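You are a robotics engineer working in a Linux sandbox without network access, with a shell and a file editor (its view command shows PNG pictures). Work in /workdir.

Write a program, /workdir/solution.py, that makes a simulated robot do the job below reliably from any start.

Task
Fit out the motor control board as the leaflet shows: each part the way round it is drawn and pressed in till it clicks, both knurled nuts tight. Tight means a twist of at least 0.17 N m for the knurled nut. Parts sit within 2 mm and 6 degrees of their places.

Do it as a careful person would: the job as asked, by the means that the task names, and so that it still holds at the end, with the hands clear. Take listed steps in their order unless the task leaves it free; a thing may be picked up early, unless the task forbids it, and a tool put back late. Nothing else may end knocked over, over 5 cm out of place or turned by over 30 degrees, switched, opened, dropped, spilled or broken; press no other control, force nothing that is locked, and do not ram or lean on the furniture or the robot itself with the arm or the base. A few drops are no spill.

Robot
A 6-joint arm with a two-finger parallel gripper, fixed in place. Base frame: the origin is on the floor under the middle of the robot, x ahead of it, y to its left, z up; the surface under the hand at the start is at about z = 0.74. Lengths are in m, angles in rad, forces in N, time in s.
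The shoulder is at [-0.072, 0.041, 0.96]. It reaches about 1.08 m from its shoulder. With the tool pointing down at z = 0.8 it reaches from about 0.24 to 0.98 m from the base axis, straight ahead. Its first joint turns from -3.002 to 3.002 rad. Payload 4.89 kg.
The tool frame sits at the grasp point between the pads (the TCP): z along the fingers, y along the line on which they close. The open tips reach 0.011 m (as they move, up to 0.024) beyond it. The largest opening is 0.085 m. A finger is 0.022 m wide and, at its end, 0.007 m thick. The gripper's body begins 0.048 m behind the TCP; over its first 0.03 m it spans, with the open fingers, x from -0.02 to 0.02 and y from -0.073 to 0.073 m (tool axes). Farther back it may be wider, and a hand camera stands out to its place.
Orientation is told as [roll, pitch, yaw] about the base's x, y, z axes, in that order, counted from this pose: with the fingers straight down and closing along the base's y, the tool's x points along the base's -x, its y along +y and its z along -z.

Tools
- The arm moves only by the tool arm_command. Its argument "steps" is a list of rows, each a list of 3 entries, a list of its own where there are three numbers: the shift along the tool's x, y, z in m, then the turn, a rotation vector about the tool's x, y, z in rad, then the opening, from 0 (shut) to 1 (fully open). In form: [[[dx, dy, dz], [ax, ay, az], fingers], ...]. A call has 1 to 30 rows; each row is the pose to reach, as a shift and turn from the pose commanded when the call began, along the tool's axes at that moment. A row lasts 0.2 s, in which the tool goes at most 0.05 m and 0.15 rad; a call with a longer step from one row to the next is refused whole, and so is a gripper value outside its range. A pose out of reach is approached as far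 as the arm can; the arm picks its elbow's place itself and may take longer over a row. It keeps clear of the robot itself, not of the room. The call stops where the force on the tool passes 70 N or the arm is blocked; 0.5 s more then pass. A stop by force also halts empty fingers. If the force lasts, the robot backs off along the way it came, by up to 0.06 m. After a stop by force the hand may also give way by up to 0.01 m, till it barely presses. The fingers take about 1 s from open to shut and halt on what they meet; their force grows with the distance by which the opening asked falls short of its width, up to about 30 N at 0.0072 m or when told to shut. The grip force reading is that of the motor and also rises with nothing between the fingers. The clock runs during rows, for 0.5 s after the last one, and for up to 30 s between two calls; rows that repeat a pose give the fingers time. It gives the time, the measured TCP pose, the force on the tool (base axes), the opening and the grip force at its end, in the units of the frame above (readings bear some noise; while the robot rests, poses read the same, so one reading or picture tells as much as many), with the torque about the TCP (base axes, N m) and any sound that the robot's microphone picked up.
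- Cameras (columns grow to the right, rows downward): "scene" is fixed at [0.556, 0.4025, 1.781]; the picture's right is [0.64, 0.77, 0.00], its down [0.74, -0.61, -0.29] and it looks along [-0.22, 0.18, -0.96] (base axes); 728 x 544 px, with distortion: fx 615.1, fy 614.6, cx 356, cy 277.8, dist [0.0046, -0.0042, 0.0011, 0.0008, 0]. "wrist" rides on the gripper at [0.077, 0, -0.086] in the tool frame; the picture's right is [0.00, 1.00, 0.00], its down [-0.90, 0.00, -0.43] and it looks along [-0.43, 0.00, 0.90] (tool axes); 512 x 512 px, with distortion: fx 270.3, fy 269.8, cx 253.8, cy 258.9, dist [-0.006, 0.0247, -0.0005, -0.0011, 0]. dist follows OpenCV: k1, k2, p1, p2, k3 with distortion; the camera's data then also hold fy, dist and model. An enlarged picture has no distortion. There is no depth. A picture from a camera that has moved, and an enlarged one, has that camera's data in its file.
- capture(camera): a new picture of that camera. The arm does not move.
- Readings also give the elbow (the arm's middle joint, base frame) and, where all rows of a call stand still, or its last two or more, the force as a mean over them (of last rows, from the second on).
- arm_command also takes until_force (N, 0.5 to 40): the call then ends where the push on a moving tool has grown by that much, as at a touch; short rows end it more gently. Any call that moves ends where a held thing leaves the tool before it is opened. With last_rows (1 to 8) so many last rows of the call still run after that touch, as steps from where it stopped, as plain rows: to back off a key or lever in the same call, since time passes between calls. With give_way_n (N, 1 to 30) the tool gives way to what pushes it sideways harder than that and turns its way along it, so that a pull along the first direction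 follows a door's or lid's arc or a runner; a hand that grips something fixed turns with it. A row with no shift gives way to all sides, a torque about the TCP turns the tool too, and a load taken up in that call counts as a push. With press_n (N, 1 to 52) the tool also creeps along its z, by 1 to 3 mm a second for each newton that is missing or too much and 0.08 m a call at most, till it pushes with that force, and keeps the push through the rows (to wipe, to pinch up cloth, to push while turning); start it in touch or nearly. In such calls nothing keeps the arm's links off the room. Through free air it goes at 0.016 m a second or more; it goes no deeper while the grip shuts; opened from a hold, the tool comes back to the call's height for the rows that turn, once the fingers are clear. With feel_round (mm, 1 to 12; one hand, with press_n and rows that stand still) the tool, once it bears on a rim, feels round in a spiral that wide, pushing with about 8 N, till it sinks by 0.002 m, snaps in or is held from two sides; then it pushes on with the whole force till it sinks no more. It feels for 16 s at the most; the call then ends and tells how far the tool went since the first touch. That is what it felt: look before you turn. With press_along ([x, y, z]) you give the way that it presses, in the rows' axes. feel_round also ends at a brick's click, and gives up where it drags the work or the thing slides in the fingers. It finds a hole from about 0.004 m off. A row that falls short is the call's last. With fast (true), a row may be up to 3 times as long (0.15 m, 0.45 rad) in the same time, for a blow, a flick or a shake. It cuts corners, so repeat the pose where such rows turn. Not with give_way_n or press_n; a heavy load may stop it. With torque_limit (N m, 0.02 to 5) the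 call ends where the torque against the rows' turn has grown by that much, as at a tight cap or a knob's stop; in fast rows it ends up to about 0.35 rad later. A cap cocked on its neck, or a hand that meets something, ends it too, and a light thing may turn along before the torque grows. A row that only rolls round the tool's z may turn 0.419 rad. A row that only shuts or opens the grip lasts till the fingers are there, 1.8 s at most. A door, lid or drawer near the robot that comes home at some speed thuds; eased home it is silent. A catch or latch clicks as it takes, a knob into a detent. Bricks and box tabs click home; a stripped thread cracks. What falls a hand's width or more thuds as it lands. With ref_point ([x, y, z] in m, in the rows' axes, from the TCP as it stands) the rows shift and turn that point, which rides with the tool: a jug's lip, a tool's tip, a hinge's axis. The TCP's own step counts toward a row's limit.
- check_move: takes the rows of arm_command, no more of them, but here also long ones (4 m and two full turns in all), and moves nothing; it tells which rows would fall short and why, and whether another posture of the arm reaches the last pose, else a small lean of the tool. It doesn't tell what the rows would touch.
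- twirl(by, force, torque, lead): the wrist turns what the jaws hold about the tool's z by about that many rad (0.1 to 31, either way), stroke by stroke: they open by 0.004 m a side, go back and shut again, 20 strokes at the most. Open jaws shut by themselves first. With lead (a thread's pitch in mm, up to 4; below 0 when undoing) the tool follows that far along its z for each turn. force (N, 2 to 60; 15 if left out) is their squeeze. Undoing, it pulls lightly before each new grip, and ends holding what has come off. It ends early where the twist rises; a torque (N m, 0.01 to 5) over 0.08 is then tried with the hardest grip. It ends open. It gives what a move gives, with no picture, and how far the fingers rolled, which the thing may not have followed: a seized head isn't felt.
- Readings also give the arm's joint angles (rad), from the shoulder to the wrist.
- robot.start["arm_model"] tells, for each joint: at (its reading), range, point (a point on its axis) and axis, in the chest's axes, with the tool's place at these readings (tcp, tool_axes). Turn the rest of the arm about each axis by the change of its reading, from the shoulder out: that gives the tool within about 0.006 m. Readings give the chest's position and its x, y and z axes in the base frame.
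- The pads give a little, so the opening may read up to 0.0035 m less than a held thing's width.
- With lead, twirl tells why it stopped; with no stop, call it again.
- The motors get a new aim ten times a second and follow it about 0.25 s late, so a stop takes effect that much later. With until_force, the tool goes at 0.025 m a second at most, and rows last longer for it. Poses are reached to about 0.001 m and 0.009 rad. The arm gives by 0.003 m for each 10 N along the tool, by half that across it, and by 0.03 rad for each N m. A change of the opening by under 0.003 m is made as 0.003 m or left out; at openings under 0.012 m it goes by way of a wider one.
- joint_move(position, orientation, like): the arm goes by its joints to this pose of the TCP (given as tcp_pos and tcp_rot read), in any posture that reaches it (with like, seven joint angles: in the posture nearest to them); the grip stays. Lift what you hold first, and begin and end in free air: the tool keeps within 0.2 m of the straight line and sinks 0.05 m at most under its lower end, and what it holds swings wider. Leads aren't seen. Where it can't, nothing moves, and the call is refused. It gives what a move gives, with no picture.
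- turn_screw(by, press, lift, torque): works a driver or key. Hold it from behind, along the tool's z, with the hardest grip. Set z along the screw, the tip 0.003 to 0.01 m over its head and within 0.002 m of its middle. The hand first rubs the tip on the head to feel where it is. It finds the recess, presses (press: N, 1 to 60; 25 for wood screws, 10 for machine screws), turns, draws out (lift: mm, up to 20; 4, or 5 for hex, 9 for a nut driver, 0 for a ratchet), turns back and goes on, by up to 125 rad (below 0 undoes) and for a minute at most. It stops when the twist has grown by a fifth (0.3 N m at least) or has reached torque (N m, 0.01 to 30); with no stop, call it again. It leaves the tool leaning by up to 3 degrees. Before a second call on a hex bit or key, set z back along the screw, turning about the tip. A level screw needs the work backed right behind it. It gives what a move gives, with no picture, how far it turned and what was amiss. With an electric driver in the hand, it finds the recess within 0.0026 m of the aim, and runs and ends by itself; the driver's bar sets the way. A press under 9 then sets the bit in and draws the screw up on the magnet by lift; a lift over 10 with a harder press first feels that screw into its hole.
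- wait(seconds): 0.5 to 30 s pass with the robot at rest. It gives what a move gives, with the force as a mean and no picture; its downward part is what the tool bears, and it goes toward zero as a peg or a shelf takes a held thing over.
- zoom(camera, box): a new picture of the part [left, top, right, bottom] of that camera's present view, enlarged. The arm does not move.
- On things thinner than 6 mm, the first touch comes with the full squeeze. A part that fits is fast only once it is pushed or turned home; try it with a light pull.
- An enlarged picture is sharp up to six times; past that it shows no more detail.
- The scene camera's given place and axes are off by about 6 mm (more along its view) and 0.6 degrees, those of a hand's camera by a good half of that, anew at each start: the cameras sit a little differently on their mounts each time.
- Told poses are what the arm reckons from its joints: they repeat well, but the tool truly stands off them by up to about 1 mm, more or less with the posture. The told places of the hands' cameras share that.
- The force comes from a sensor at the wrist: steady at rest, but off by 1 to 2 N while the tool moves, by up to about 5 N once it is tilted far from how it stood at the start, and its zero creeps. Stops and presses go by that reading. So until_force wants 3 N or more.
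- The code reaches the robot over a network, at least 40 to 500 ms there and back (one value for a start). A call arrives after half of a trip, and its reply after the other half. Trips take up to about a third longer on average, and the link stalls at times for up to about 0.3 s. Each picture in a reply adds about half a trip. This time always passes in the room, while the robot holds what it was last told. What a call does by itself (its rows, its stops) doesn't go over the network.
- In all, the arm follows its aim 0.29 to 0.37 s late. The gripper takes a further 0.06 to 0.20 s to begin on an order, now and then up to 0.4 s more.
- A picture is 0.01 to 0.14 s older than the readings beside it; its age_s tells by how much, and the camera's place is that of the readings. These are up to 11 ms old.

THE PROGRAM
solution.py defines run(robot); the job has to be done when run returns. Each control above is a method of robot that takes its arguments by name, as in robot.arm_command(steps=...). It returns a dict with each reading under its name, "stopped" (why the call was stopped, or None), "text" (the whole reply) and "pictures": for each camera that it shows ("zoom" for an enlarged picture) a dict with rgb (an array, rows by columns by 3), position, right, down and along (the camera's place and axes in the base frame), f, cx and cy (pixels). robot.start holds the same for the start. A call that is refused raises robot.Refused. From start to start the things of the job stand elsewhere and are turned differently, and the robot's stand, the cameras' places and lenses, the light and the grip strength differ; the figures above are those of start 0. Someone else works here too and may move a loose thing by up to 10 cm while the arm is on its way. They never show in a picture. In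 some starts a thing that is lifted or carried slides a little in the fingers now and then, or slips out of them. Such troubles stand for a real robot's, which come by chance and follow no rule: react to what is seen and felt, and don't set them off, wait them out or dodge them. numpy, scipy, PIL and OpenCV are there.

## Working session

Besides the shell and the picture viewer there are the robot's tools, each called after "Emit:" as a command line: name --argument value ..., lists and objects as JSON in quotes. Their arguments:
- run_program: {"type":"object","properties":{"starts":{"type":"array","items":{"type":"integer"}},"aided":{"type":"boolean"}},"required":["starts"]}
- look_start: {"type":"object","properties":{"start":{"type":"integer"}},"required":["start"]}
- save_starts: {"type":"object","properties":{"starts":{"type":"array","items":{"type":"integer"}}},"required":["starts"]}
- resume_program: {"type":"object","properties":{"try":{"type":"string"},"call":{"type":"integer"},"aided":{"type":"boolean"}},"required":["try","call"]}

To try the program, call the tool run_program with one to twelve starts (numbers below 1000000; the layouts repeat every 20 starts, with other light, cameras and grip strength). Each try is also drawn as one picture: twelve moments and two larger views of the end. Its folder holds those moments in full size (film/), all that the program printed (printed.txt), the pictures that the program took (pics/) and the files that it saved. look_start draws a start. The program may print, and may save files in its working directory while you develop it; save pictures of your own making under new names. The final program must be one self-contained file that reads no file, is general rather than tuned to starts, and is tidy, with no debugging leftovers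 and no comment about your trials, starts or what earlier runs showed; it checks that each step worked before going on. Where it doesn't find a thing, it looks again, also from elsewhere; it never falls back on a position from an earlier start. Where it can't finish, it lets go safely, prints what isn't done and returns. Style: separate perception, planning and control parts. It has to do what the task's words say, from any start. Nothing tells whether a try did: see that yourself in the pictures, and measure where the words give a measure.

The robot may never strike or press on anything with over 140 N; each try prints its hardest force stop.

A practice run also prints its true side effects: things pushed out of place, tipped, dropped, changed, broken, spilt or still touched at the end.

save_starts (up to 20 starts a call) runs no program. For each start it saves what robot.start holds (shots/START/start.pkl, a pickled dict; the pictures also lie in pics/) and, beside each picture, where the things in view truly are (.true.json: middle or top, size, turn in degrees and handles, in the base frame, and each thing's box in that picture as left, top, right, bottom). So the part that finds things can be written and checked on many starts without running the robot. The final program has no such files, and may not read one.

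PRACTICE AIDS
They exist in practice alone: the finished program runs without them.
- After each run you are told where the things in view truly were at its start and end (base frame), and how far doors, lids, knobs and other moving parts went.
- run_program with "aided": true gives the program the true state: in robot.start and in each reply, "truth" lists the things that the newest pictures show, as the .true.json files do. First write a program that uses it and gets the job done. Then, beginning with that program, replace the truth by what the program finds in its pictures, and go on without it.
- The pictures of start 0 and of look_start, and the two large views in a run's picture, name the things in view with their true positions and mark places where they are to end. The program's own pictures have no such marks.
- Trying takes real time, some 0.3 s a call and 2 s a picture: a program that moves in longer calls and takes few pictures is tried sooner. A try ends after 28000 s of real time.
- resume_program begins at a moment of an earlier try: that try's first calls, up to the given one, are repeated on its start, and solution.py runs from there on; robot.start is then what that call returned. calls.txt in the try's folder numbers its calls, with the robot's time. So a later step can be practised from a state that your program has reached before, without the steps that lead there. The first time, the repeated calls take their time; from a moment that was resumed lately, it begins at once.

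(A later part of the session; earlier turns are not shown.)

View /tmp/a.png

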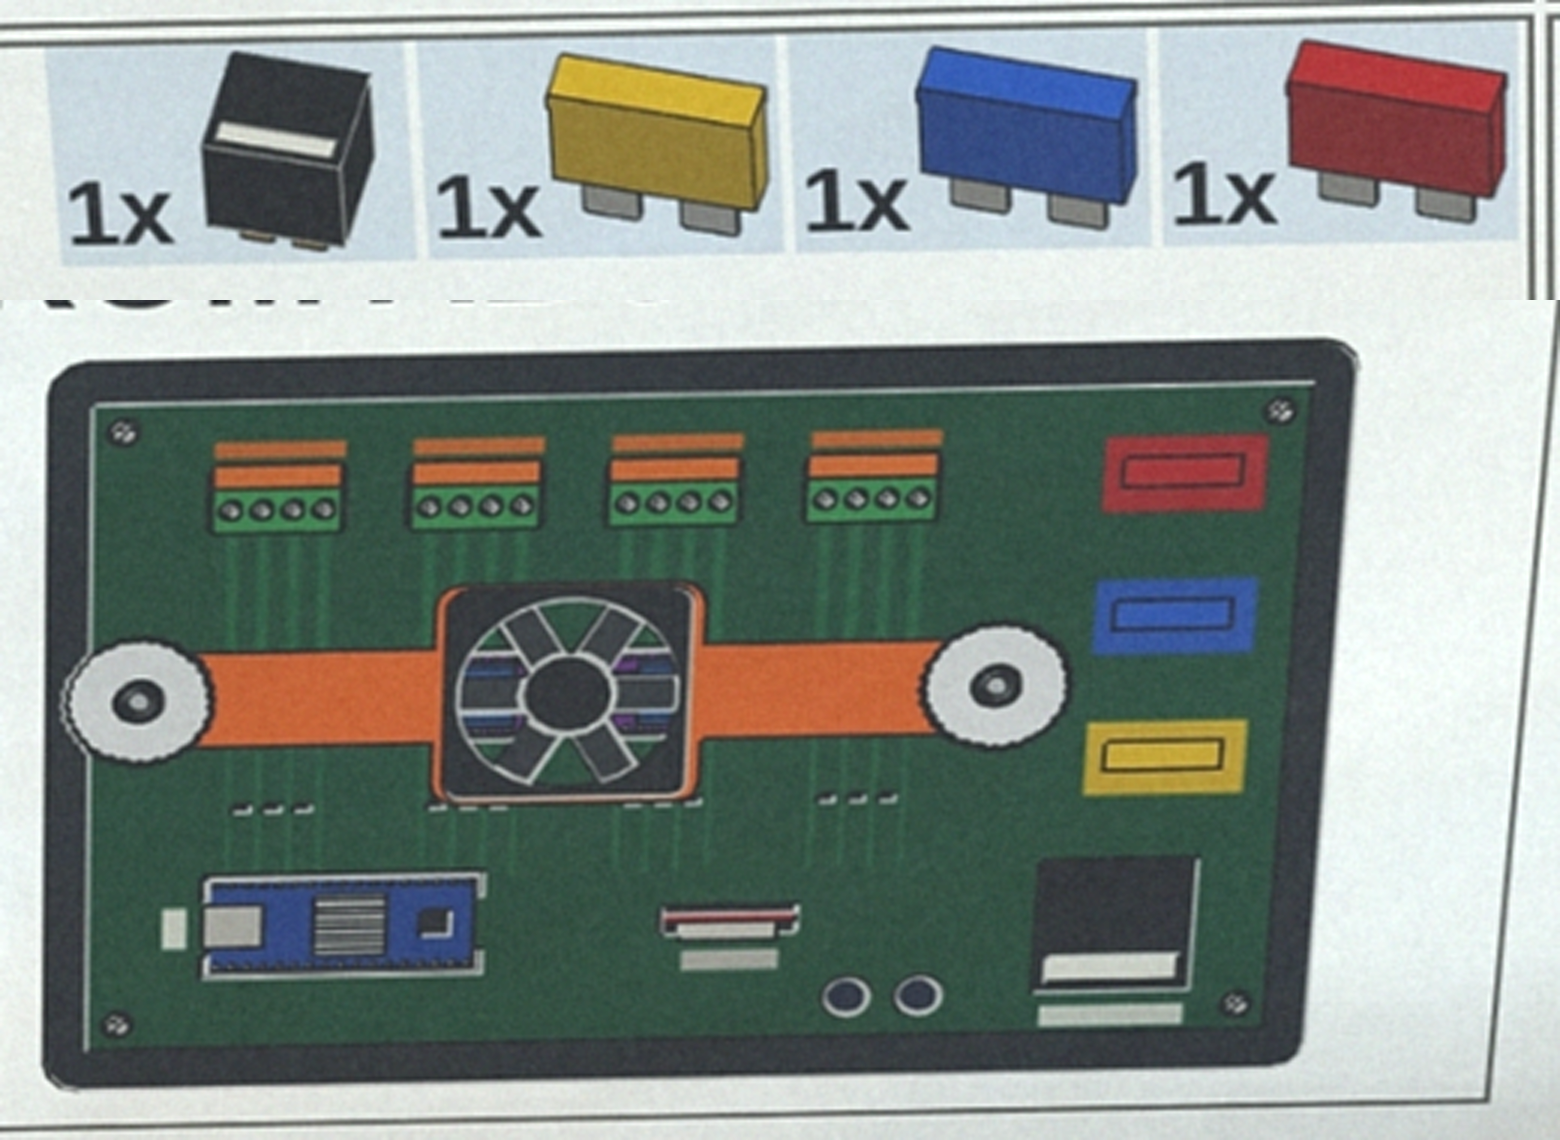

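```bash
cd /workdir/dev; cat p7_arm.py p8_survey.py
```

```text
# ======================================================================================
# Control: the arm, the cameras and the order of the work.
# ======================================================================================

class Trouble(Exception):
    """A step did not go as it should; the caller tries it another way."""


class Stuck(Exception):
    """The job cannot go on."""


class Arm:
    """Moves the tool along lists of poses. tool is where it would stand if nothing pushed on it."""
    GIVE = 0.4 * MM
    PATIENCE = 4200

    def __init__(self, robot):
        self.robot, self.reading = robot, robot.start
        self.tool, self.opening = self.measured(), FULL_GAP
        self.load = Boxes.of([])
        self.sounds = []
        self.deadline = robot.start["clock"] + self.PATIENCE

    def measured(self):
        return pose(Rotation.from_euler("xyz", self.reading["tcp_rot"]).as_matrix() @ DOWN, self.reading["tcp_pos"])

    @property
    def gap(self):
        return self.reading["finger_gap"]

    @property
    def force(self):
        return np.array(self.reading.get("mean force", self.reading["contact_force"]))

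    def boxes(self):
        return hand_boxes(max(self.gap, self.opening)) + self.load

    def _keep(self, reading):
        self.reading = reading
        self.sounds.append(str(reading.get("heard", "")))
        return reading["stopped"] or ("a pose is out of reach" if "out of reach" in reading["text"] else None)

    def follow(self, poses, **options):
        """Runs through the poses; returns why the robot stopped early, or None."""
        for first in range(0, len(poses), 30):
            part = poses[first:first + 30]
            local = inv(self.tool) @ np.array(part)
            steps = [[T[:3, 3].tolist(), rotvec(T[:3, :3]).tolist(), self.opening / FULL_GAP] for T in local]
            try:
                stopped = self._keep(self.robot.arm_command(steps=steps, **options))
            except self.robot.Refused as refusal:
                raise Trouble(f"the robot refused a move: {refusal}") from refusal
            self.tool = self.measured() if stopped else part[-1]
            if stopped and "left the tool" in stopped:
                raise Trouble("the part slipped from the fingers")
            if stopped:
                return stopped
        return None

    def glide(self, target, step=0.02, settle=1, **options):
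        return self.follow(line(self.tool, target, step) + [target] * settle, **options)

    def shift(self, by, step=0.02, settle=0, **options):
        return self.glide(shifted(self.tool, by), step, settle, **options)

    def feel(self, target, force=4.0):
        """Goes slowly to a pose, more slowly at the end; tells whether something is in the way."""
        for again in range(4):
            start, way = self.tool, (target - self.tool)[:3, 3]
            near = shifted(target, -unit(way) * min(6 * MM, np.linalg.norm(way)))
            if not self.follow(line(start, near, (1 if again else 4) * MM, 0.03) + line(near, target, 1 * MM), until_force=force):
                return False
            if again and distance_between(start, self.tool) < 0.8 * MM:
                break
        return True

    def rest(self):
        """Stands still for a moment; returns the force on the tool."""
        self.follow([self.tool] * 3)
        return self.force

    def unload(self, free):
        """Backs off till the force on the tool is about what it was in free air."""
        for _ in range(4):
            push = self.force - free
            if np.linalg.norm(push) < 1.5:
                break
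            self.shift(push * [0.4, 0.4, 0.9] * self.GIVE, settle=2)

    def set_gap(self, opening):
        self.opening = min(opening, FULL_GAP)
        self.rest()

    def twirl(self, **options):
        self._keep(self.robot.twirl(**options))
        self.tool, self.opening = self.measured(), self.gap
        return self.reading["text"]

    def travel(self, space, target):
        """Goes to a pose on a way that is clear."""
        if self.reading["clock"] > self.deadline:
            raise Stuck("the work takes too long")
        way = plan_way(space, self.tool, target, self.boxes())
        if way is None:
            raise Trouble("no clear way")
        stopped = self.follow(way + [target])
        if stopped or distance_between(self.measured(), target) > 4 * MM or angle_between(self.measured(), target) > 0.03:
            self.tool = self.measured()
            raise Trouble(stopped or "the arm fell short")


@dataclass
class Shot:
    rgb: np.ndarray
    tool: np.ndarray
    lens: tuple
    gap: float


def camera_pose(picture):
    U, _, V = np.linalg.svd(np.c_[picture["right"], picture["down"], picture["along"]])
    return pose(U @ V, picture["position"])


class Eyes:
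    """Takes pictures, and brings the hand camera to where it sees a point."""

    def __init__(self, robot, arm, world):
        self.robot, self.arm, self.world = robot, arm, world
        self.mount, self.gains = MOUNT, None
        picture = robot.start["pictures"]["wrist"]
        self.lens, self.width = (picture["f"], picture["cx"], picture["cy"]), len(picture["rgb"])

    def scene(self):
        picture = self.robot.capture(camera="scene")["pictures"]["scene"]
        rgb = picture["rgb"]
        return View(rgb * balance([rgb]), camera_pose(picture), picture["f"], picture["cx"], picture["cy"])

    def shoot(self, point, radius):
        """An enlarged picture of what lies within a radius of a point."""
        view = View(np.zeros((1, 1, 3)), self.arm.tool @ self.mount, *self.lens)
        half = int(np.clip(radius * view.f / view.to_camera(point)[2], self.width / 12 + 1, self.width / 2))
        middle = np.clip(np.round(view.project(point)), half, self.width - half).astype(int)
        box = np.r_[middle - half, middle + half].tolist()
        picture = self.robot.zoom(camera="wrist", box=box)["pictures"]["zoom"]
        self.arm.tool = camera_pose(picture) @ inv(MOUNT)
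        return Shot(picture["rgb"], self.arm.tool, (picture["f"], picture["cx"], picture["cy"]), self.arm.gap)

    def view(self, shot, known=(), mount=None):
        gap = round(shot.gap, 3)
        return View(shot.rgb * self.gains, shot.tool @ (self.mount if mount is None else mount), *shot.lens,
                    [(hand_shape(gap), shot.tool), (pads_shape(gap), shot.tool)], known)

    def look(self, point, radius, distance, count=1, lean=33, headroom=0.035, taken=()):
        """Shots of a point from up to so many sides."""
        space, shots = Space(self.world, headroom=headroom), []
        eyes = [apply(shot.tool, self.mount[:3, 3]) for shot in taken]
        frame = max(0.12, 0.75 - 1.3 * radius / distance)
        for _ in range(count + 2):
            tool = plan_look(space, self.mount, self.arm.tool, point, distance, eyes, (lean,), frame, self.arm.boxes())
            if tool is None or len(shots) == count:
                break
            eyes.append(apply(tool, self.mount[:3, 3]))
            with suppress(Trouble):
                self.arm.travel(space, tool)
                shots.append(self.shoot(point, radius))
        return shots


class Survey:
    """Finds the fixtures and the loose parts, and keeps the world up to date."""
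    ABOVE_ALL = 0.29

    def __init__(self, arm, eyes, world):
        self.arm, self.eyes, self.world = arm, eyes, world
        self.shots, self.map = [], None

    def find_fixtures(self):
        world = self.world
        self._glimpse()
        for margin in (0.15, 0.17, 0.25):
            self._fly_over(margin)
            self.eyes.gains = balance([shot.rgb for shot in self.shots])
            self._place_fixtures(BOARD, *MATS, LEAFLET)
            if len(world.fixtures) == 4 and not self._unseen(0.1).any():
                break
        if BOARD not in world.fixtures or LEAFLET not in world.fixtures:
            raise Trouble("the board and its leaflet were not found")
        self._calibrate()
        self._place_fixtures(*MATS, LEAFLET)

    def find_fixtures_again(self):
        self.world.board.doubt, self.shots = 0.0, []
        self._fly_over(0.17)
        self._place_fixtures(BOARD, *MATS, LEAFLET)

    def _glimpse(self):
        """Finds board and mats roughly with the scene camera, swinging the arm aside if it hides them."""
        start = self.arm.tool
        for swing in (-35, 35, -70, 70, None):
            view = self.eyes.scene()
            self.map = TableMap([view], view.on_plane(view.centre, self.world.table), 0.75, self.world.table)
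            self._fit_fixtures(BOARD, *MATS)
            if BOARD in self.world.fixtures:
                return
            if swing is None:
                raise Trouble("the board was not found")
            with suppress(Trouble):
                aside = pose(p=SHOULDER_POINT) @ pose(rot(EZ * swing * DEG)) @ pose(p=-SHOULDER_POINT) @ start
                self.arm.travel(Space(self.world, headroom=self.ABOVE_ALL), aside)

    def _fit_fixtures(self, *kinds):
        world = self.world
        for kind in kinds:
            self.map.expect(world.known(*[world.fixtures.get(other) for other in kinds[kinds.index(kind):]]))
            allowed = self.map.distance(world.board.T[:3, 3]) < 0.28 if kind is LEAFLET else True
            fit = self.map.find_fixture(kind, allowed)
            if fit:
                world.fixtures[kind] = Thing(kind, fit.T, (kind is LEAFLET) * (8 if fit.edges > 0.8 else 25) * MM)
        self.map.expect(world.known())

    def _place_fixtures(self, *kinds):
        world = self.world
        self.map = TableMap([self.eyes.view(shot) for shot in self.shots], world.board.T[:3, 3], 0.72, world.table)
        self._fit_fixtures(*kinds)
        world.clutter = self.map.boxes(self.map.clutter() & ~self.map.near(self._work_things(), 0.02), 0.07)

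    def _work_things(self):
        return [thing for kind, thing in self.world.fixtures.items() if kind is not LEAFLET]

    def _unseen(self, margin):
        """The cells round the work that no shot has shown from above."""
        cells = self.map.near(self._work_things(), margin) & (self.map.distance(SHOULDER_POINT) < 1.08)
        for shot in self.shots:
            view = View(shot.rgb, shot.tool @ self.eyes.mount, *shot.lens)
            cells &= ~view.shows(self.map.points, 12) | (self.map.distance(view.eye) > 0.33)
        return cells

    def _fly_over(self, margin):
        """Takes shots from high up till the table round the work is covered."""
        centres = self.map.near(self._work_things(), margin - 0.09)
        headroom = 0.1 if LEAFLET in self.world.fixtures else self.ABOVE_ALL
        for _ in range(24):
            gain = ndimage.uniform_filter(self._unseen(margin) * 1.0, int(0.32 / self.map.PITCH), mode="constant")
            gain *= centres * (1 - 0.6 * self.map.distance(self.arm.tool[:3, 3]).clip(0, 1))
            if gain.max() < 0.008:
                return
            point = self.map.points[self.map.peaks(gain, 0, 1)[0]]
            centres &= self.map.distance(point) > 0.06
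            self.shots += self.eyes.look(point, 0.21, 0.42, lean=5, headroom=headroom)

    def _calibrate(self):
        eyes, arm, world = self.eyes, self.arm, self.world
        boards = eyes.look(apply(world.board.T, 0.02 * EZ), 0.115, 0.25, 4, lean=25)
        if len(boards) < 2:
            raise Trouble("the board cannot be looked at closely")
        arm.set_gap(0.05)
        arm.rest()
        pads = [eyes.shoot(apply(arm.tool, [0, s * (arm.gap / 2 + 3 * MM), finger_tip(arm.gap) - 18 * MM]), 28 * MM)
                for s in (-1, 1)]
        eyes.mount, world.board.T = calibrate(MOUNT, world.board.T, [eyes.view(shot) for shot in boards],
                                              [eyes.view(shot) for shot in pads], arm.gap)
        world.table = world.board.T[2, 3]
        arm.set_gap(FULL_GAP)

    def find_parts(self, kinds, margins=(0.16, 0.16, 0.3)):
        """Looks for the missing parts of these kinds, each time afresh and farther out."""
        for margin in margins:
            if not set(kinds) & set(self.world.missing()):
                return
            if not self.shots:
                self._fly_over(margin)
                self._place_fixtures()
            self.shots = []
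            self._follow_hints(self.map, kinds, self.map.near(self._work_things(), margin) & ~self.map.clutter())

    def look_again(self, thing):
        """Finds anew a part that may not lie as it was thought to."""
        self.world.loose.remove(thing)
        if not self.inspect(thing.middle, [thing.kind], [thing.T]):
            self.find_near(thing.middle, thing.kind)

    def find_near(self, point, kind):
        """Looks for a part that was last at this point, from near by at first."""
        world = self.world
        for reach, distance, lean in ((0.06, 0.24, 5), (0.14, 0.32, 5), (0.14, 0.32, 22)):
            if kind not in world.missing():
                return
            reach += kind.shape.radius
            shots = self.eyes.look(np.r_[point[:2], world.table + 0.01], reach, distance, 1 if reach < 0.1 else 2, lean)
            if shots:
                table = TableMap([self.eyes.view(shot) for shot in shots], point, reach + 0.1, world.table)
                self._follow_hints(table, [kind], table.distance(point) < reach)
        self.find_parts([kind], (0.16, 0.3))

    def _follow_hints(self, table, kinds, allowed):
        """Inspects the places where a map shows the colours of missing parts."""
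        world = self.world
        table.expect(world.known())
        allowed = allowed & table.table_top() & (apply(inv(world.fixtures[LEAFLET].T), table.points)[..., 1] < (WALL - 15) * MM)
        for kind in sorted(kinds, key=lambda kind: -kind.shape.area):
            misses = 0
            while kind in world.missing() and misses < 3:
                point = table.hint(kind, allowed)
                if point is None:
                    break
                thing = self.inspect(point, [other for other in world.missing() if (other is BRIDGE) == (kind is BRIDGE)])
                if thing is None:
                    misses += 1
                    allowed &= table.distance(point) > 0.8 * kind.shape.radius
                elif np.linalg.norm(thing.middle - point) < 10 * MM:
                    allowed &= table.distance(point) > 10 * MM
                table.expect(world.known())

    def inspect(self, point, kinds, hunches=()):
        """Looks closely at a point; the part that lies there is added to the world and returned."""
        world, shots = self.world, []
        radius = max(kind.shape.radius for kind in kinds) + 16 * MM
        for count in (3, 2):
            shots = self.eyes.look(point, radius, 0.19 if radius < 0.05 else 0.24, count, taken=shots) + shots[:1]
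            views = [self.eyes.view(shot, world.known()) for shot in shots]
            if sum(strange_area(view, point) for view in views) <= 60 * MM ** 2 * len(views):
                note("nothing at", point)
                return None
            found = identify(kinds, views, point, world.table, hunches)
            note("inspect", point, len(shots), found and (found[0].name, found[1]))
            if found:
                return world.add(found[0], found[1].T)
        return None

    def free_spots(self):
        """Points on bare table in easy reach where a part can be turned over, the handiest first."""
        table, world = self.map, self.world
        table.expect(world.known())
        bare = table.table_top() & ~table.clutter() & (table.strange() < 0.5) & ~table.near(world.fixtures.values(), 0)
        room = ndimage.distance_transform_edt(bare) * table.PITCH
        merit = 3 * np.minimum(room, 0.09) - 0.3 * table.distance(world.board.T[:3, 3])
        merit -= np.maximum(np.abs(table.distance(SHOULDER_POINT) - 0.56) - 0.08, 0)
        cells = table.peaks(np.where(room > 0.035, merit, -np.inf), 0.055, 10)
        return [np.r_[table.points[cell][:2], world.table] for cell in cells if room[cell] > 0.035]
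```

```bash
cd /workdir/dev; cat p9_hand.py
```

```text
class Hand:
    """Takes a part, watches how it sits in the jaws, and lets it go. held is its pose in the tool's frame."""

    def __init__(self, arm, eyes, world):
        self.arm, self.eyes, self.world = arm, eyes, world
        self.kind, self.held, self.width = None, None, 0.0

    @property
    def part(self):
        return self.arm.tool @ self.held

    def take(self, thing, move):
        arm, planned = self.arm, thing.T
        arm.opening = move.opening
        arm.travel(Space(self.world), shifted(planned @ move.hold, move.back * STAND_OFF))
        if abs(arm.gap - move.opening) > 1 * MM:
            arm.rest()
        try:
            for short in (10 * MM, 0):
                self._sight(thing, planned, short > 0, move.goal.turns_left < AS_IT_LIES)
                self._approach(thing, move, short)
            arm.set_gap(0)
            note('gripped', arm.gap * 1e3, move.width * 1e3, str(arm.force))
            least = 0.5 * move.width if move.goal.turns_left >= AS_IT_LIES else move.width - 3.5 * MM
            if not least < arm.gap < move.width + 2.5 * MM:
                thing.doubt = 5 * MM
                raise Trouble("the jaws did not close on the part")
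        except Trouble:
            arm.set_gap(move.opening)
            arm.glide(shifted(planned @ move.hold, move.back * STAND_OFF), 8 * MM)
            raise
        off = apply(inv(thing.T @ move.hold), arm.measured()[:3, 3]) * [1, 0, 1]
        self.world.loose.remove(thing)
        self.kind, self.width = thing.kind, arm.gap
        self._hold(inv(move.hold @ pose(p=off)))
        arm.follow([shifted(arm.tool, up * EZ) for up in (*np.arange(2, 13, 2) * MM, 20 * MM, 30 * MM, LIFT, LIFT)])
        if not self.holding():
            raise Trouble("the part slipped from the fingers")
        if move.goal.turns_left < AS_IT_LIES:
            self.watch(leeway=0.6 * MM)

    def _sight(self, thing, planned, from_afar, way_round_matters):
        """Makes sure that a part lies as the move was planned for, and corrects its pose.

        From near by, the fingers may shade the part too much for that.
        """
        kind = thing.kind
        view = self.eyes.view(self.eyes.shoot(thing.middle, kind.shape.radius + 12 * MM), self.world.known(thing))
        fit, turned = fit_lying(kind, thing.T, view)
        seen = fit.edges > 0.66 and fit.colour > 0.6
        if (turned and way_round_matters) if seen else (from_afar and fit.shown > 0.03):
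            thing.doubt = 5 * MM
            raise Trouble("the part does not lie as it did")
        if not seen:
            return
        thing.T = pose(thing.T[:3, :3], fit.T[:3, 3]) if kind is NUT and thing.T[2, 2] > 0.995 else fit.T
        if np.linalg.norm(thing.middle - apply(planned, kind.shape.middle)) > 3 * MM or angle_between(thing.T, planned) > 7 * DEG:
            thing.doubt = 2 * MM
            raise Trouble("the part has shifted")

    def _approach(self, thing, move, short):
        """Feels the way to just short of the hold, or to it; round a thin part the tips go right down to the ground."""
        arm, target = self.arm, thing.T @ move.hold
        ground = apply(thing.T, thing.kind.shape.corners)[:, 2].min()
        grazing = not short and abs(finger_boxes(move.width).at(target).lowest() - ground) < 1.3 * MM
        if grazing:
            target = shifted(target, 0.5 * MM * EZ)
        touched = arm.feel(shifted(target, move.back * short), 4)
        if touched and distance_between(arm.tool, target) > 2 * MM:
            thing.doubt = 2 * MM
            raise Trouble("the fingers met something")
        if grazing and not touched:
            touched = arm.feel(shifted(target, -4.5 * MM * EZ), 3)
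            note('graze', touched, (arm.tool - target)[:3, 3])

    def _hold(self, held):
        self.held = held
        self.arm.load = Boxes.of(self.kind.shape.boxes).at(held)

    def holding(self):
        return self.kind is not None and self.arm.gap > max(0.3 * self.width, 0.3 * MM)

    def watch(self, radius=0.0, leeway=0.2 * MM):
        """Takes a picture of the held part, corrects its pose in the jaws, and returns the shot."""
        kind = self.kind
        if not self.holding():
            raise Trouble("the part slipped from the fingers")
        shot = self.eyes.shoot(apply(self.part, kind.shape.middle * [1, 1, 0.5]), max(radius, kind.shape.radius + 15 * MM))
        fit = fit_in_jaws(kind, self.part, self.eyes.view(shot, self.world.known()), shot.tool, shot.gap, leeway)
        held = inv(shot.tool) @ fit.T
        note('watch', apply(held, kind.shape.middle) - apply(self.held, kind.shape.middle), str(rotvec(held[:3, :3] @ self.held[:3, :3].T) / DEG))
        if fit.edges < 0.6:
            raise Trouble("the part does not sit in the jaws as it should")
        self._hold(held)
        return shot

    def carry(self, T):
        self.arm.travel(Space(self.world), T @ inv(self.held))

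    def forget(self):
        self.kind, self.arm.load = None, Boxes.of([])

    def let_go(self, spare, way=EZ):
        """Opens the jaws and draws the hand back; returns the pose in which the part was left."""
        arm, part = self.arm, self.arm.measured() @ self.held
        arm.set_gap(opened(self.width, spare))
        self.forget()
        arm.follow([shifted(arm.tool, way * s) for s in np.array([3, 7, 12, 20, 30, 42, 42]) * MM])
        return part

    def set_down(self, goal, blind=False):
        """Lowers the part onto the table till it touches, and leaves it there."""
        arm, kind = self.arm, self.kind
        self.carry(shifted(goal.T, LIFT * EZ))
        if not blind:
            self.watch()
        above = shifted(goal.T, 10 * MM * EZ) @ inv(self.held)
        touched = arm.feel(above, 5)
        free = arm.rest()
        touched = touched or arm.feel(shifted(above, (-30 if blind else -13) * MM * EZ), 3)
        early = (self.part - goal.T)[2, 3]
        note('down', touched, early * 1e3, str(arm.force - free))
        if early > 6 * MM and not blind:
            self.world.spots = [spot for spot in self.world.spots if np.linalg.norm((spot - goal.T[:3, 3])[:2]) > 0.03]
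            arm.shift(LIFT * EZ)
            raise Trouble("the spot is not free")
        arm.rest()
        arm.unload(free)
        self.let_go(8 * MM, unit(EZ - 0.5 * arm.tool[:3, 2]))
        thing = self.world.add(kind, goal.T)
        thing.doubt = 5 * MM * (blind or abs(early) > 2 * MM)


class Fitter:
    """Puts the held part into its place on the board, or into a holder."""
    SEARCH = np.array([0, 1.3, -1.3, 2.4, -2.4]) * MM
    HARDEST_IN_GRIP, HARDEST, LIGHTLY = 30, 45, 7
    TIGHTENING = (0.24,) * 5 + (0.21, 0.19)

    def __init__(self, arm, eyes, world, hand):
        self.arm, self.eyes, self.world, self.hand = arm, eyes, world, hand
        self.kind, self.fixture, self.place, self.level = None, None, None, 0.0

    @property
    def seat(self):
        return self.fixture.T @ self.place

    @property
    def entry(self):
        """How high the part stands over its seat when it begins to go in."""
        return (POST_TOP * MM - self.place[2, 3] if self.kind in (BRIDGE, NUT) else 0.0) - self.kind.shape.low[2]

    def fit(self, goal):
        """Returns the part's pose in the fixture's frame once it is home."""
        self.kind, self.fixture, self.place = self.hand.kind, goal.fixture, inv(goal.fixture.T) @ goal.T
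        on_board = self.fixture is self.world.board
        self.level = self.world.table + (0 if on_board else HOLDER_TOP) * MM
        self.hand.carry(shifted(self.seat, HOVER * EZ))
        if self.kind is NUT:
            self._screw_on()
        elif self.kind is BRIDGE or not on_board:
            self._stand_in()
        else:
            self._plug_in()
        return self.place

    def _height(self):
        return (self.arm.measured() @ self.hand.held - self.seat)[2, 3]

    def _locate(self, shot):
        """Brings the fixture's pose up to date from a shot; tells whether it was seen."""
        known = self.world.known(self.fixture, *map(self.world.fixtures.get, MATS))
        held = [(self.kind.shape, self.hand.part)] if self.hand.kind else []
        fit = fit_fixture_closely(self.fixture, self.eyes.view(shot, known + held), self.level)
        note('fixture', fit, (fit.T @ self.place - self.seat)[:3, 3])
        if fit.edges > 0.55:
            self.fixture.T = fit.T
        return fit.edges > 0.55

    def _aim(self):
        """The part's pose in its seat; where the hand has no room for that, tipped a little as a socket allows."""
        hand = self.hand
        axis, tip = self.arm.tool[:3, 1], apply(self.seat, self.kind.shape.low[2] * EZ)
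        for degrees in (0, 2, -2, 4, -4, 6, -6):
            T = pose(p=tip) @ pose(rot(axis * degrees * DEG)) @ pose(p=-tip) @ self.seat
            if Space(self.world).room(T @ inv(hand.held), hand_boxes(hand.width), strain=30)[0] > -0.5 * MM:
                return T
        raise Trouble("the part sits too far askew in the jaws")

    def _line_up(self, aside):
        """Brings the part to just above its seat, by what the camera shows of both."""
        arm, hand = self.arm, self.hand
        for tries in range(4):
            if not self._locate(hand.watch(55 * MM)) and not tries and not aside:
                self.world.board.doubt = 1 * MM
                raise Trouble(f"the {self.fixture.kind.name} does not lie as it did")
            if self.kind is NUT:
                self.place = pose(rot(EZ * yaw_of(inv(self.fixture.T) @ hand.part)), self.place[:3, 3])
            sight = unit((self.seat[:3, 3] - apply(arm.tool, MOUNT[:3, 3])) * [1, 1, 0])
            above = shifted(self._aim(), (self.entry + 3 * MM) * EZ + aside * sight)
            off = distance_between(above, hand.part) + 0.05 * angle_between(above, hand.part)
            if off > 8 * MM:
                arm.glide(shifted(above, 7 * MM * EZ) @ inv(hand.held), 10 * MM, 0)
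            if arm.glide(above @ inv(hand.held), 3 * MM, settle=2, until_force=6) or off < 1.5 * MM:
                return

    def _push(self, most, height, deepest):
        """Pushes down harder and harder, yielding sideways; tells whether there was a click.

        It gives up where the part bears on a rim, sinks deeper than its seat, or takes the most force.
        """
        arm = self.arm
        free, heard = arm.rest(), len(arm.sounds)
        arm.feel(shifted(arm.tool, (deepest - height()) * EZ), 3)
        arm.rest()
        first = height()
        for _ in range(40):
            push = arm.force - free
            note('  press', height() * 1e3, str(push), arm.sounds[-1])
            on_rim = first > self.entry - 1 * MM and push[2] > 18 and first - height() < 0.6 * MM and self.hand.kind
            if "snap" in "".join(arm.sounds[heard:]) or on_rim or push[2] > most or height() < deepest + 0.5 * MM:
                break
            arm.shift(push * [0.35, 0.35, 0] * arm.GIVE - 1.3 * MM * EZ, settle=2)
        arm.unload(free)
        return "snap" in "".join(arm.sounds[heard:])

    def _gauge(self, highest):
        """How high the camera shows the part, at its higher end, over its seat; None if it is not seen there."""
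        shot = self.eyes.shoot(apply(self.seat, self.kind.shape.middle), max(45 * MM, self.kind.shape.radius + 15 * MM))
        if self.fixture is self.world.board:
            self._locate(shot)
        fit = fit_over_seat(self.kind, self.seat, self.eyes.view(shot, self.world.known()), (0, highest / 2, highest))
        return fit and (fit.T - self.seat)[2, 3] + max(abs(fit.T[2, 0]) - 2 * DEG, 0) * self.kind.shape.high[0]

    def _back_out(self):
        self.arm.shift((self.entry + 4 * MM - min(self._height(), 0)) * EZ, 3 * MM, settle=1)

    def _leave(self, height):
        """Gives up on a part that has been let go over its seat, so that it is looked for and taken anew."""
        self.world.add(self.kind, shifted(self.seat, (height or 0) * EZ)).doubt = 2 * MM
        raise Trouble(f"the {self.kind.name} is not home")

    def _plug_in(self):
        for aside in self.SEARCH:
            self._line_up(aside)
            clicked = self._push(self.HARDEST_IN_GRIP, self._height, -2.5 * MM)
            height = 0.0 if clicked else self._gauge(self.entry) if self._height() < self.entry - 1.5 * MM else None
            if height is not None and height < self.entry - 1.5 * MM:
                break
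            self._back_out()
        else:
            raise Trouble("the socket was not found")
        self.hand.let_go(5 * MM)
        height = self._gauge(self.entry)
        for _ in range(2):
            if height is not None and (height > 1.7 * MM or not clicked):
                with suppress(Trouble):
                    clicked = self._press_from_above(height) or clicked
                height = self._gauge(self.entry)
        if not (clicked if height is None else height < (3 if clicked else 1.2) * MM):
            self._leave(height)

    def _press_from_above(self, height):
        """Presses the part home with the shut finger tips."""
        arm, corners = self.arm, self.kind.shape.corners
        top = corners[corners[:, 2] > corners[:, 2].max() - 0.5 * MM]
        point = (top.min(0) + top.max(0)) / 2 * [1, 0.5, 1] + finger_tip(0) * EZ
        tools = np.array([self.seat @ pose(rot(EZ * a * DEG) @ DOWN, point) for a in (90, 270, 0, 180, 45, 135, 225, 315)])
        space, hand = Space(self.world), hand_boxes(0)
        room = np.minimum(*(space.room([shifted(tool, up * EZ) for tool in tools], hand, 4 * MM) for up in (0, 25 * MM)))
        tool = tools[room.argmax()]
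        space.boxes += Thing(self.kind, shifted(self.seat, height * EZ)).boxes()
        arm.travel(space, shifted(tool, 35 * MM * EZ))
        arm.set_gap(0)
        arm.glide(shifted(tool, (height + 4 * MM) * EZ), 6 * MM, settle=0)
        clicked = self._push(self.HARDEST, lambda: (arm.measured() - tool)[2, 3], -2 * MM)
        arm.shift(40 * MM * EZ, 10 * MM)
        arm.set_gap(40 * MM)
        return clicked

    def _stand_in(self):
        for aside in self.SEARCH * (0.6 if self.kind is BRIDGE else 1):
            self._line_up(aside)
            self._push(self.LIGHTLY, self._height, -1.5 * MM)
            if self._height() < 2.2 * MM:
                break
            self._back_out()
        else:
            raise Trouble("the part does not go in")
        self.hand.let_go(5 * MM)
        height = self._gauge(self.entry)
        if height is None or height > 1.8 * MM:
            self._leave(height)

    def _screw_on(self):
        arm = self.arm
        for aside in self.SEARCH * 0.6:
            self._line_up(aside)
            self._push(3, self._height, 0)
            if self._height() < self.entry - 3 * MM:
                break
            self._back_out()
        else:
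            raise Trouble("the nut does not go onto its post")
        for again in (False, True):
            tight, grip = self._tighten(), arm.tool
            self.hand.let_go(12 * MM)
            height = self._gauge(6 * MM)
            if tight and (height or 0) < 3 * MM:
                return
            if not tight and (height is None or height > 4.5 * MM):
                self._leave(height)
            if again or arm.feel(grip):
                raise Stuck("a nut does not screw down tight")

    def _tighten(self):
        """Twirls the nut down its post; tells whether the twist rose to the torque asked for."""
        for torque in self.TIGHTENING:
            text = self.arm.twirl(by=25, force=15, torque=torque, lead=1.0)
            note('twirl', self._height() * 1e3, text[text.find('fingers rolled'):].replace('\n', ' / ')[:300])
            if self.arm.gap < self.hand.width:
                break
            if "rose to the torque" in text:
                return True
        return False
```

```bash
cd /workdir/dev; cat pa_job.py pb_run.py dbg.py xf.py
```

```text
class Job:
    """Works through the leaflet's steps, and sets things right where a move goes wrong."""
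    MOVES = 20

    def __init__(self, robot):
        self.world, self.arm = World(), Arm(robot)
        self.eyes = Eyes(robot, self.arm, self.world)
        self.survey = Survey(self.arm, self.eyes, self.world)
        self.hand = Hand(self.arm, self.eyes, self.world)
        self.fitter = Fitter(self.arm, self.eyes, self.world, self.hand)
        self.shunned = []

    def look_round(self):
        self.survey.find_fixtures()
        self.survey.find_parts(PART_KINDS, (0.16, 0.16))
        self.world.spots = self.survey.free_spots()

    def fit_parts(self):
        first = 0
        for step in STEPS:
            numbers, first = range(first, first + len(step)), first + len(step)
            for number in (*numbers, *numbers):
                self._fill(number)
            if any(number not in self.world.seated for number in numbers):
                return

    def _fill(self, number):
        """Moves a part, time and again, till it is in the place of this number."""
        self.shunned, troubles = [], 0
        for _ in range(self.MOVES):
            if number in self.world.seated:
                return
            try:
                self._move(number)
            except Trouble as trouble:
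                note('TROUBLE', str(trouble))
                troubles += 1
                if troubles % 4 == 0:
                    self.world.board.doubt = 1 * MM
                with suppress(Trouble):
                    self._recover()

    def _move(self, number):
        world, (kind, place) = self.world, PLACES[number]
        if self.hand.kind:
            self._recover()
        for thing in [thing for thing in world.loose if thing.doubt and thing.kind is kind]:
            self.survey.look_again(thing)
        if not any(thing.kind is kind for thing in world.loose):
            self.survey.find_parts([kind], (0.16, 0.3, 0.16, 0.4))
        if not any(thing.kind is kind for thing in world.loose):
            raise Stuck(f"no {kind.name} is to be found")
        thing, move = self._choose(kind, place)
        note('====', number, thing.kind.name, 'lean %.0f %.0f' % tuple(np.sign(a[2, 0]) * lean_of(a) / DEG for a in (thing.T @ move.hold, move.goal.T @ move.hold)), 'left', move.goal.turns_left, bool(move.goal.fixture), move.width * 1e3, move.opening * 1e3, move.cost)
        self.shunned.append(thing.T @ move.hold)
        self.hand.take(thing, move)
        if move.goal.fixture is None:
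            self.hand.set_down(move.goal, blind=move.goal.turns_left >= AS_IT_LIES)
        elif move.goal.fixture is world.board:
            world.seated[number] = self.fitter.fit(move.goal)
        else:
            world.add(kind, move.goal.fixture.T @ self.fitter.fit(move.goal))

    def _choose(self, kind, place):
        """The best next move: of a part of this kind if there is one, or else of what is in its way."""
        world = self.world
        parts = [thing for thing in world.loose if thing.kind is kind]
        others = [thing for thing in world.loose if thing.kind is not kind]
        on_board = [thing for thing in others if np.all(np.abs(apply(inv(world.board.T), thing.middle)) < BOARD.shape.high)]
        beside = [thing for thing in others if any(np.linalg.norm(thing.middle - part.middle) < 0.08 for part in parts)]
        for things, way in ((parts, MovePlanner.plan), (on_board, MovePlanner.relocate),
                            (parts, MovePlanner.relocate), (beside, MovePlanner.relocate)):
            moves = [(thing, way(MovePlanner(world, thing, place, self.shunned))) for thing in things]
            moves = [(thing, move) for thing, move in moves if move]
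            if moves:
                return min(moves, key=lambda row: row[1].cost)
        for thing in parts:
            thing.doubt = 2 * MM
        raise Trouble(f"there is no way to take the {kind.name}")

    def _recover(self):
        """Gets the hand free and empty, and finds again what may have moved."""
        arm, hand, world = self.arm, self.hand, self.world
        kind, point = hand.kind, arm.tool[:3, 3]
        if kind and not hand.holding():
            hand.forget()
        self._rise()
        if world.board.doubt:
            self.survey.find_fixtures_again()
        if hand.kind:
            goal = MovePlanner(world, Thing(kind, hand.part), np.eye(4)).put_away(inv(hand.held), hand.width)
            if goal is None:
                raise Trouble("there is no free spot")
            hand.set_down(goal, blind=True)
        elif kind:
            arm.set_gap(FULL_GAP)
            self.survey.find_near(point, kind)

    def _rise(self):
        """Lifts the hand clear of the board's tallest parts."""
        arm = self.arm
        lack = self.world.table + (POST_TOP + 12) * MM - arm.boxes().at(arm.tool).lowest()
        if lack > 0:
            arm.shift(lack * EZ, 5 * MM, until_force=20)

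    def withdraw(self):
        """Puts down whatever is still in the hand, and takes the hand away from the work."""
        arm = self.arm
        arm.deadline = np.inf
        for _ in range(3):
            if self.hand.kind:
                with suppress(Trouble):
                    self._recover()
        with suppress(Trouble):
            self._rise()
            inward = unit((SHOULDER_POINT - arm.tool[:3, 3]) * [1, 1, 0])
            arm.travel(Space(self.world), shifted(arm.tool, 0.08 * (inward + EZ)))

    def undone(self):
        return [kind.name for number, (kind, _) in enumerate(PLACES) if number not in self.world.seated]


def run(robot):
    job = Job(robot)
    try:
        job.look_round()
        job.fit_parts()
    except (Trouble, Stuck) as trouble:
        print(f"Stopped, since {trouble}.")
    job.withdraw()
    undone = job.undone()
    print(f"Not fitted: {', '.join(undone)}." if undone else "All parts are home and both nuts are tight.")


import pickle, time
np.set_printoptions(precision=1, suppress=True, linewidth=200)
DBG = dict(shots=[], arm=None)
def fmt(a):
    if isinstance(a, Fit): return 'fit(s%.2f c%.2f e%.2f sh%.2f %s tilt %.0f)' % (a.score, a.colour, a.edges, a.shown, a.T[:3, 3] * 1e3, np.arccos(np.clip(a.T[2, 2], -1, 1)) / DEG)
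    if isinstance(a, np.ndarray): return str(a * 1e3)
    if isinstance(a, tuple): return ' '.join(fmt(x) for x in a)
    if isinstance(a, float): return '%.2f' % a
    return str(a)
def note(*a):
    print('[p%d c%d t%.0f]' % (len(DBG['shots']), DBG.get('calls', 0), DBG['arm'].reading['clock'] if DBG['arm'] else 0), fmt(a), flush=True, file=DBG.get('notes'))
_shoot = Eyes.shoot
def shoot(self, point, radius):
    s = _shoot(self, point, radius); DBG['shots'].append(dict(tool=s.tool, lens=s.lens, gap=s.gap, point=point, radius=radius, world=dump_world(self.world))); return s
Eyes.shoot = shoot
ALLK = {k.name: k for k in [*PART_KINDS, BOARD, *MATS, LEAFLET]}
def dump_world(w):
    return dict(table=w.table, fixtures=[(t.kind.name, t.T.copy(), t.doubt) for t in w.fixtures.values()], loose=[(t.kind.name, t.T.copy(), t.doubt) for t in w.loose], seated=dict(w.seated), clutter=(w.clutter.centre, w.clutter.axes, w.clutter.half))
def load_world(w, d):
    w.table = d['table']; w.fixtures = {ALLK[n]: Thing(ALLK[n], T, x) for n, T, x in d['fixtures']}; w.loose = [Thing(ALLK[n], T, x) for n, T, x in d['loose']]; w.seated = dict(d['seated']); w.clutter = Boxes(*d['clutter'])
class Counted:
    def __init__(s, robot): s.r = robot; s.start = robot.start; s.Refused = robot.Refused; s.log = open('texts.txt', 'w'); DBG['notes'] = open('notes.txt', 'w'); DBG['shots'] = []; DBG['calls'] = 0
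    def __getattr__(s, name):
        def call(**k):
            r = getattr(s.r, name)(**k); DBG['calls'] = DBG.get('calls', 0) + 1
            if name not in ('zoom', 'capture'): s.log.write('%d %s %s rows %d | %s\n' % (DBG['calls'], name, {a: b for a, b in k.items() if a != 'steps'}, len(k.get('steps', ())), r['text'].replace('\n', ' / '))); s.log.flush()
            return r
        return call
def save_state(eyes, world):
    pickle.dump(dict(shots=DBG['shots'], mount=eyes.mount, gains=eyes.gains, world=dump_world(world), lens=eyes.lens, spots=getattr(world, 'spots', None)), open('state.pkl', 'wb'))

_run=run; _init=Job.__init__
def _i(self,robot): _init(self,robot); DBG['arm']=self.arm; DBG['job']=self
Job.__init__=_i
def run(robot):
    t0=time.time()
    try: _run(Counted(robot))
    finally:
        job=DBG['job']; save_state(job.eyes,job.world); print('pics',len(DBG['shots']),'real',int(time.time()-t0),'cpu',int(time.process_time()))
```

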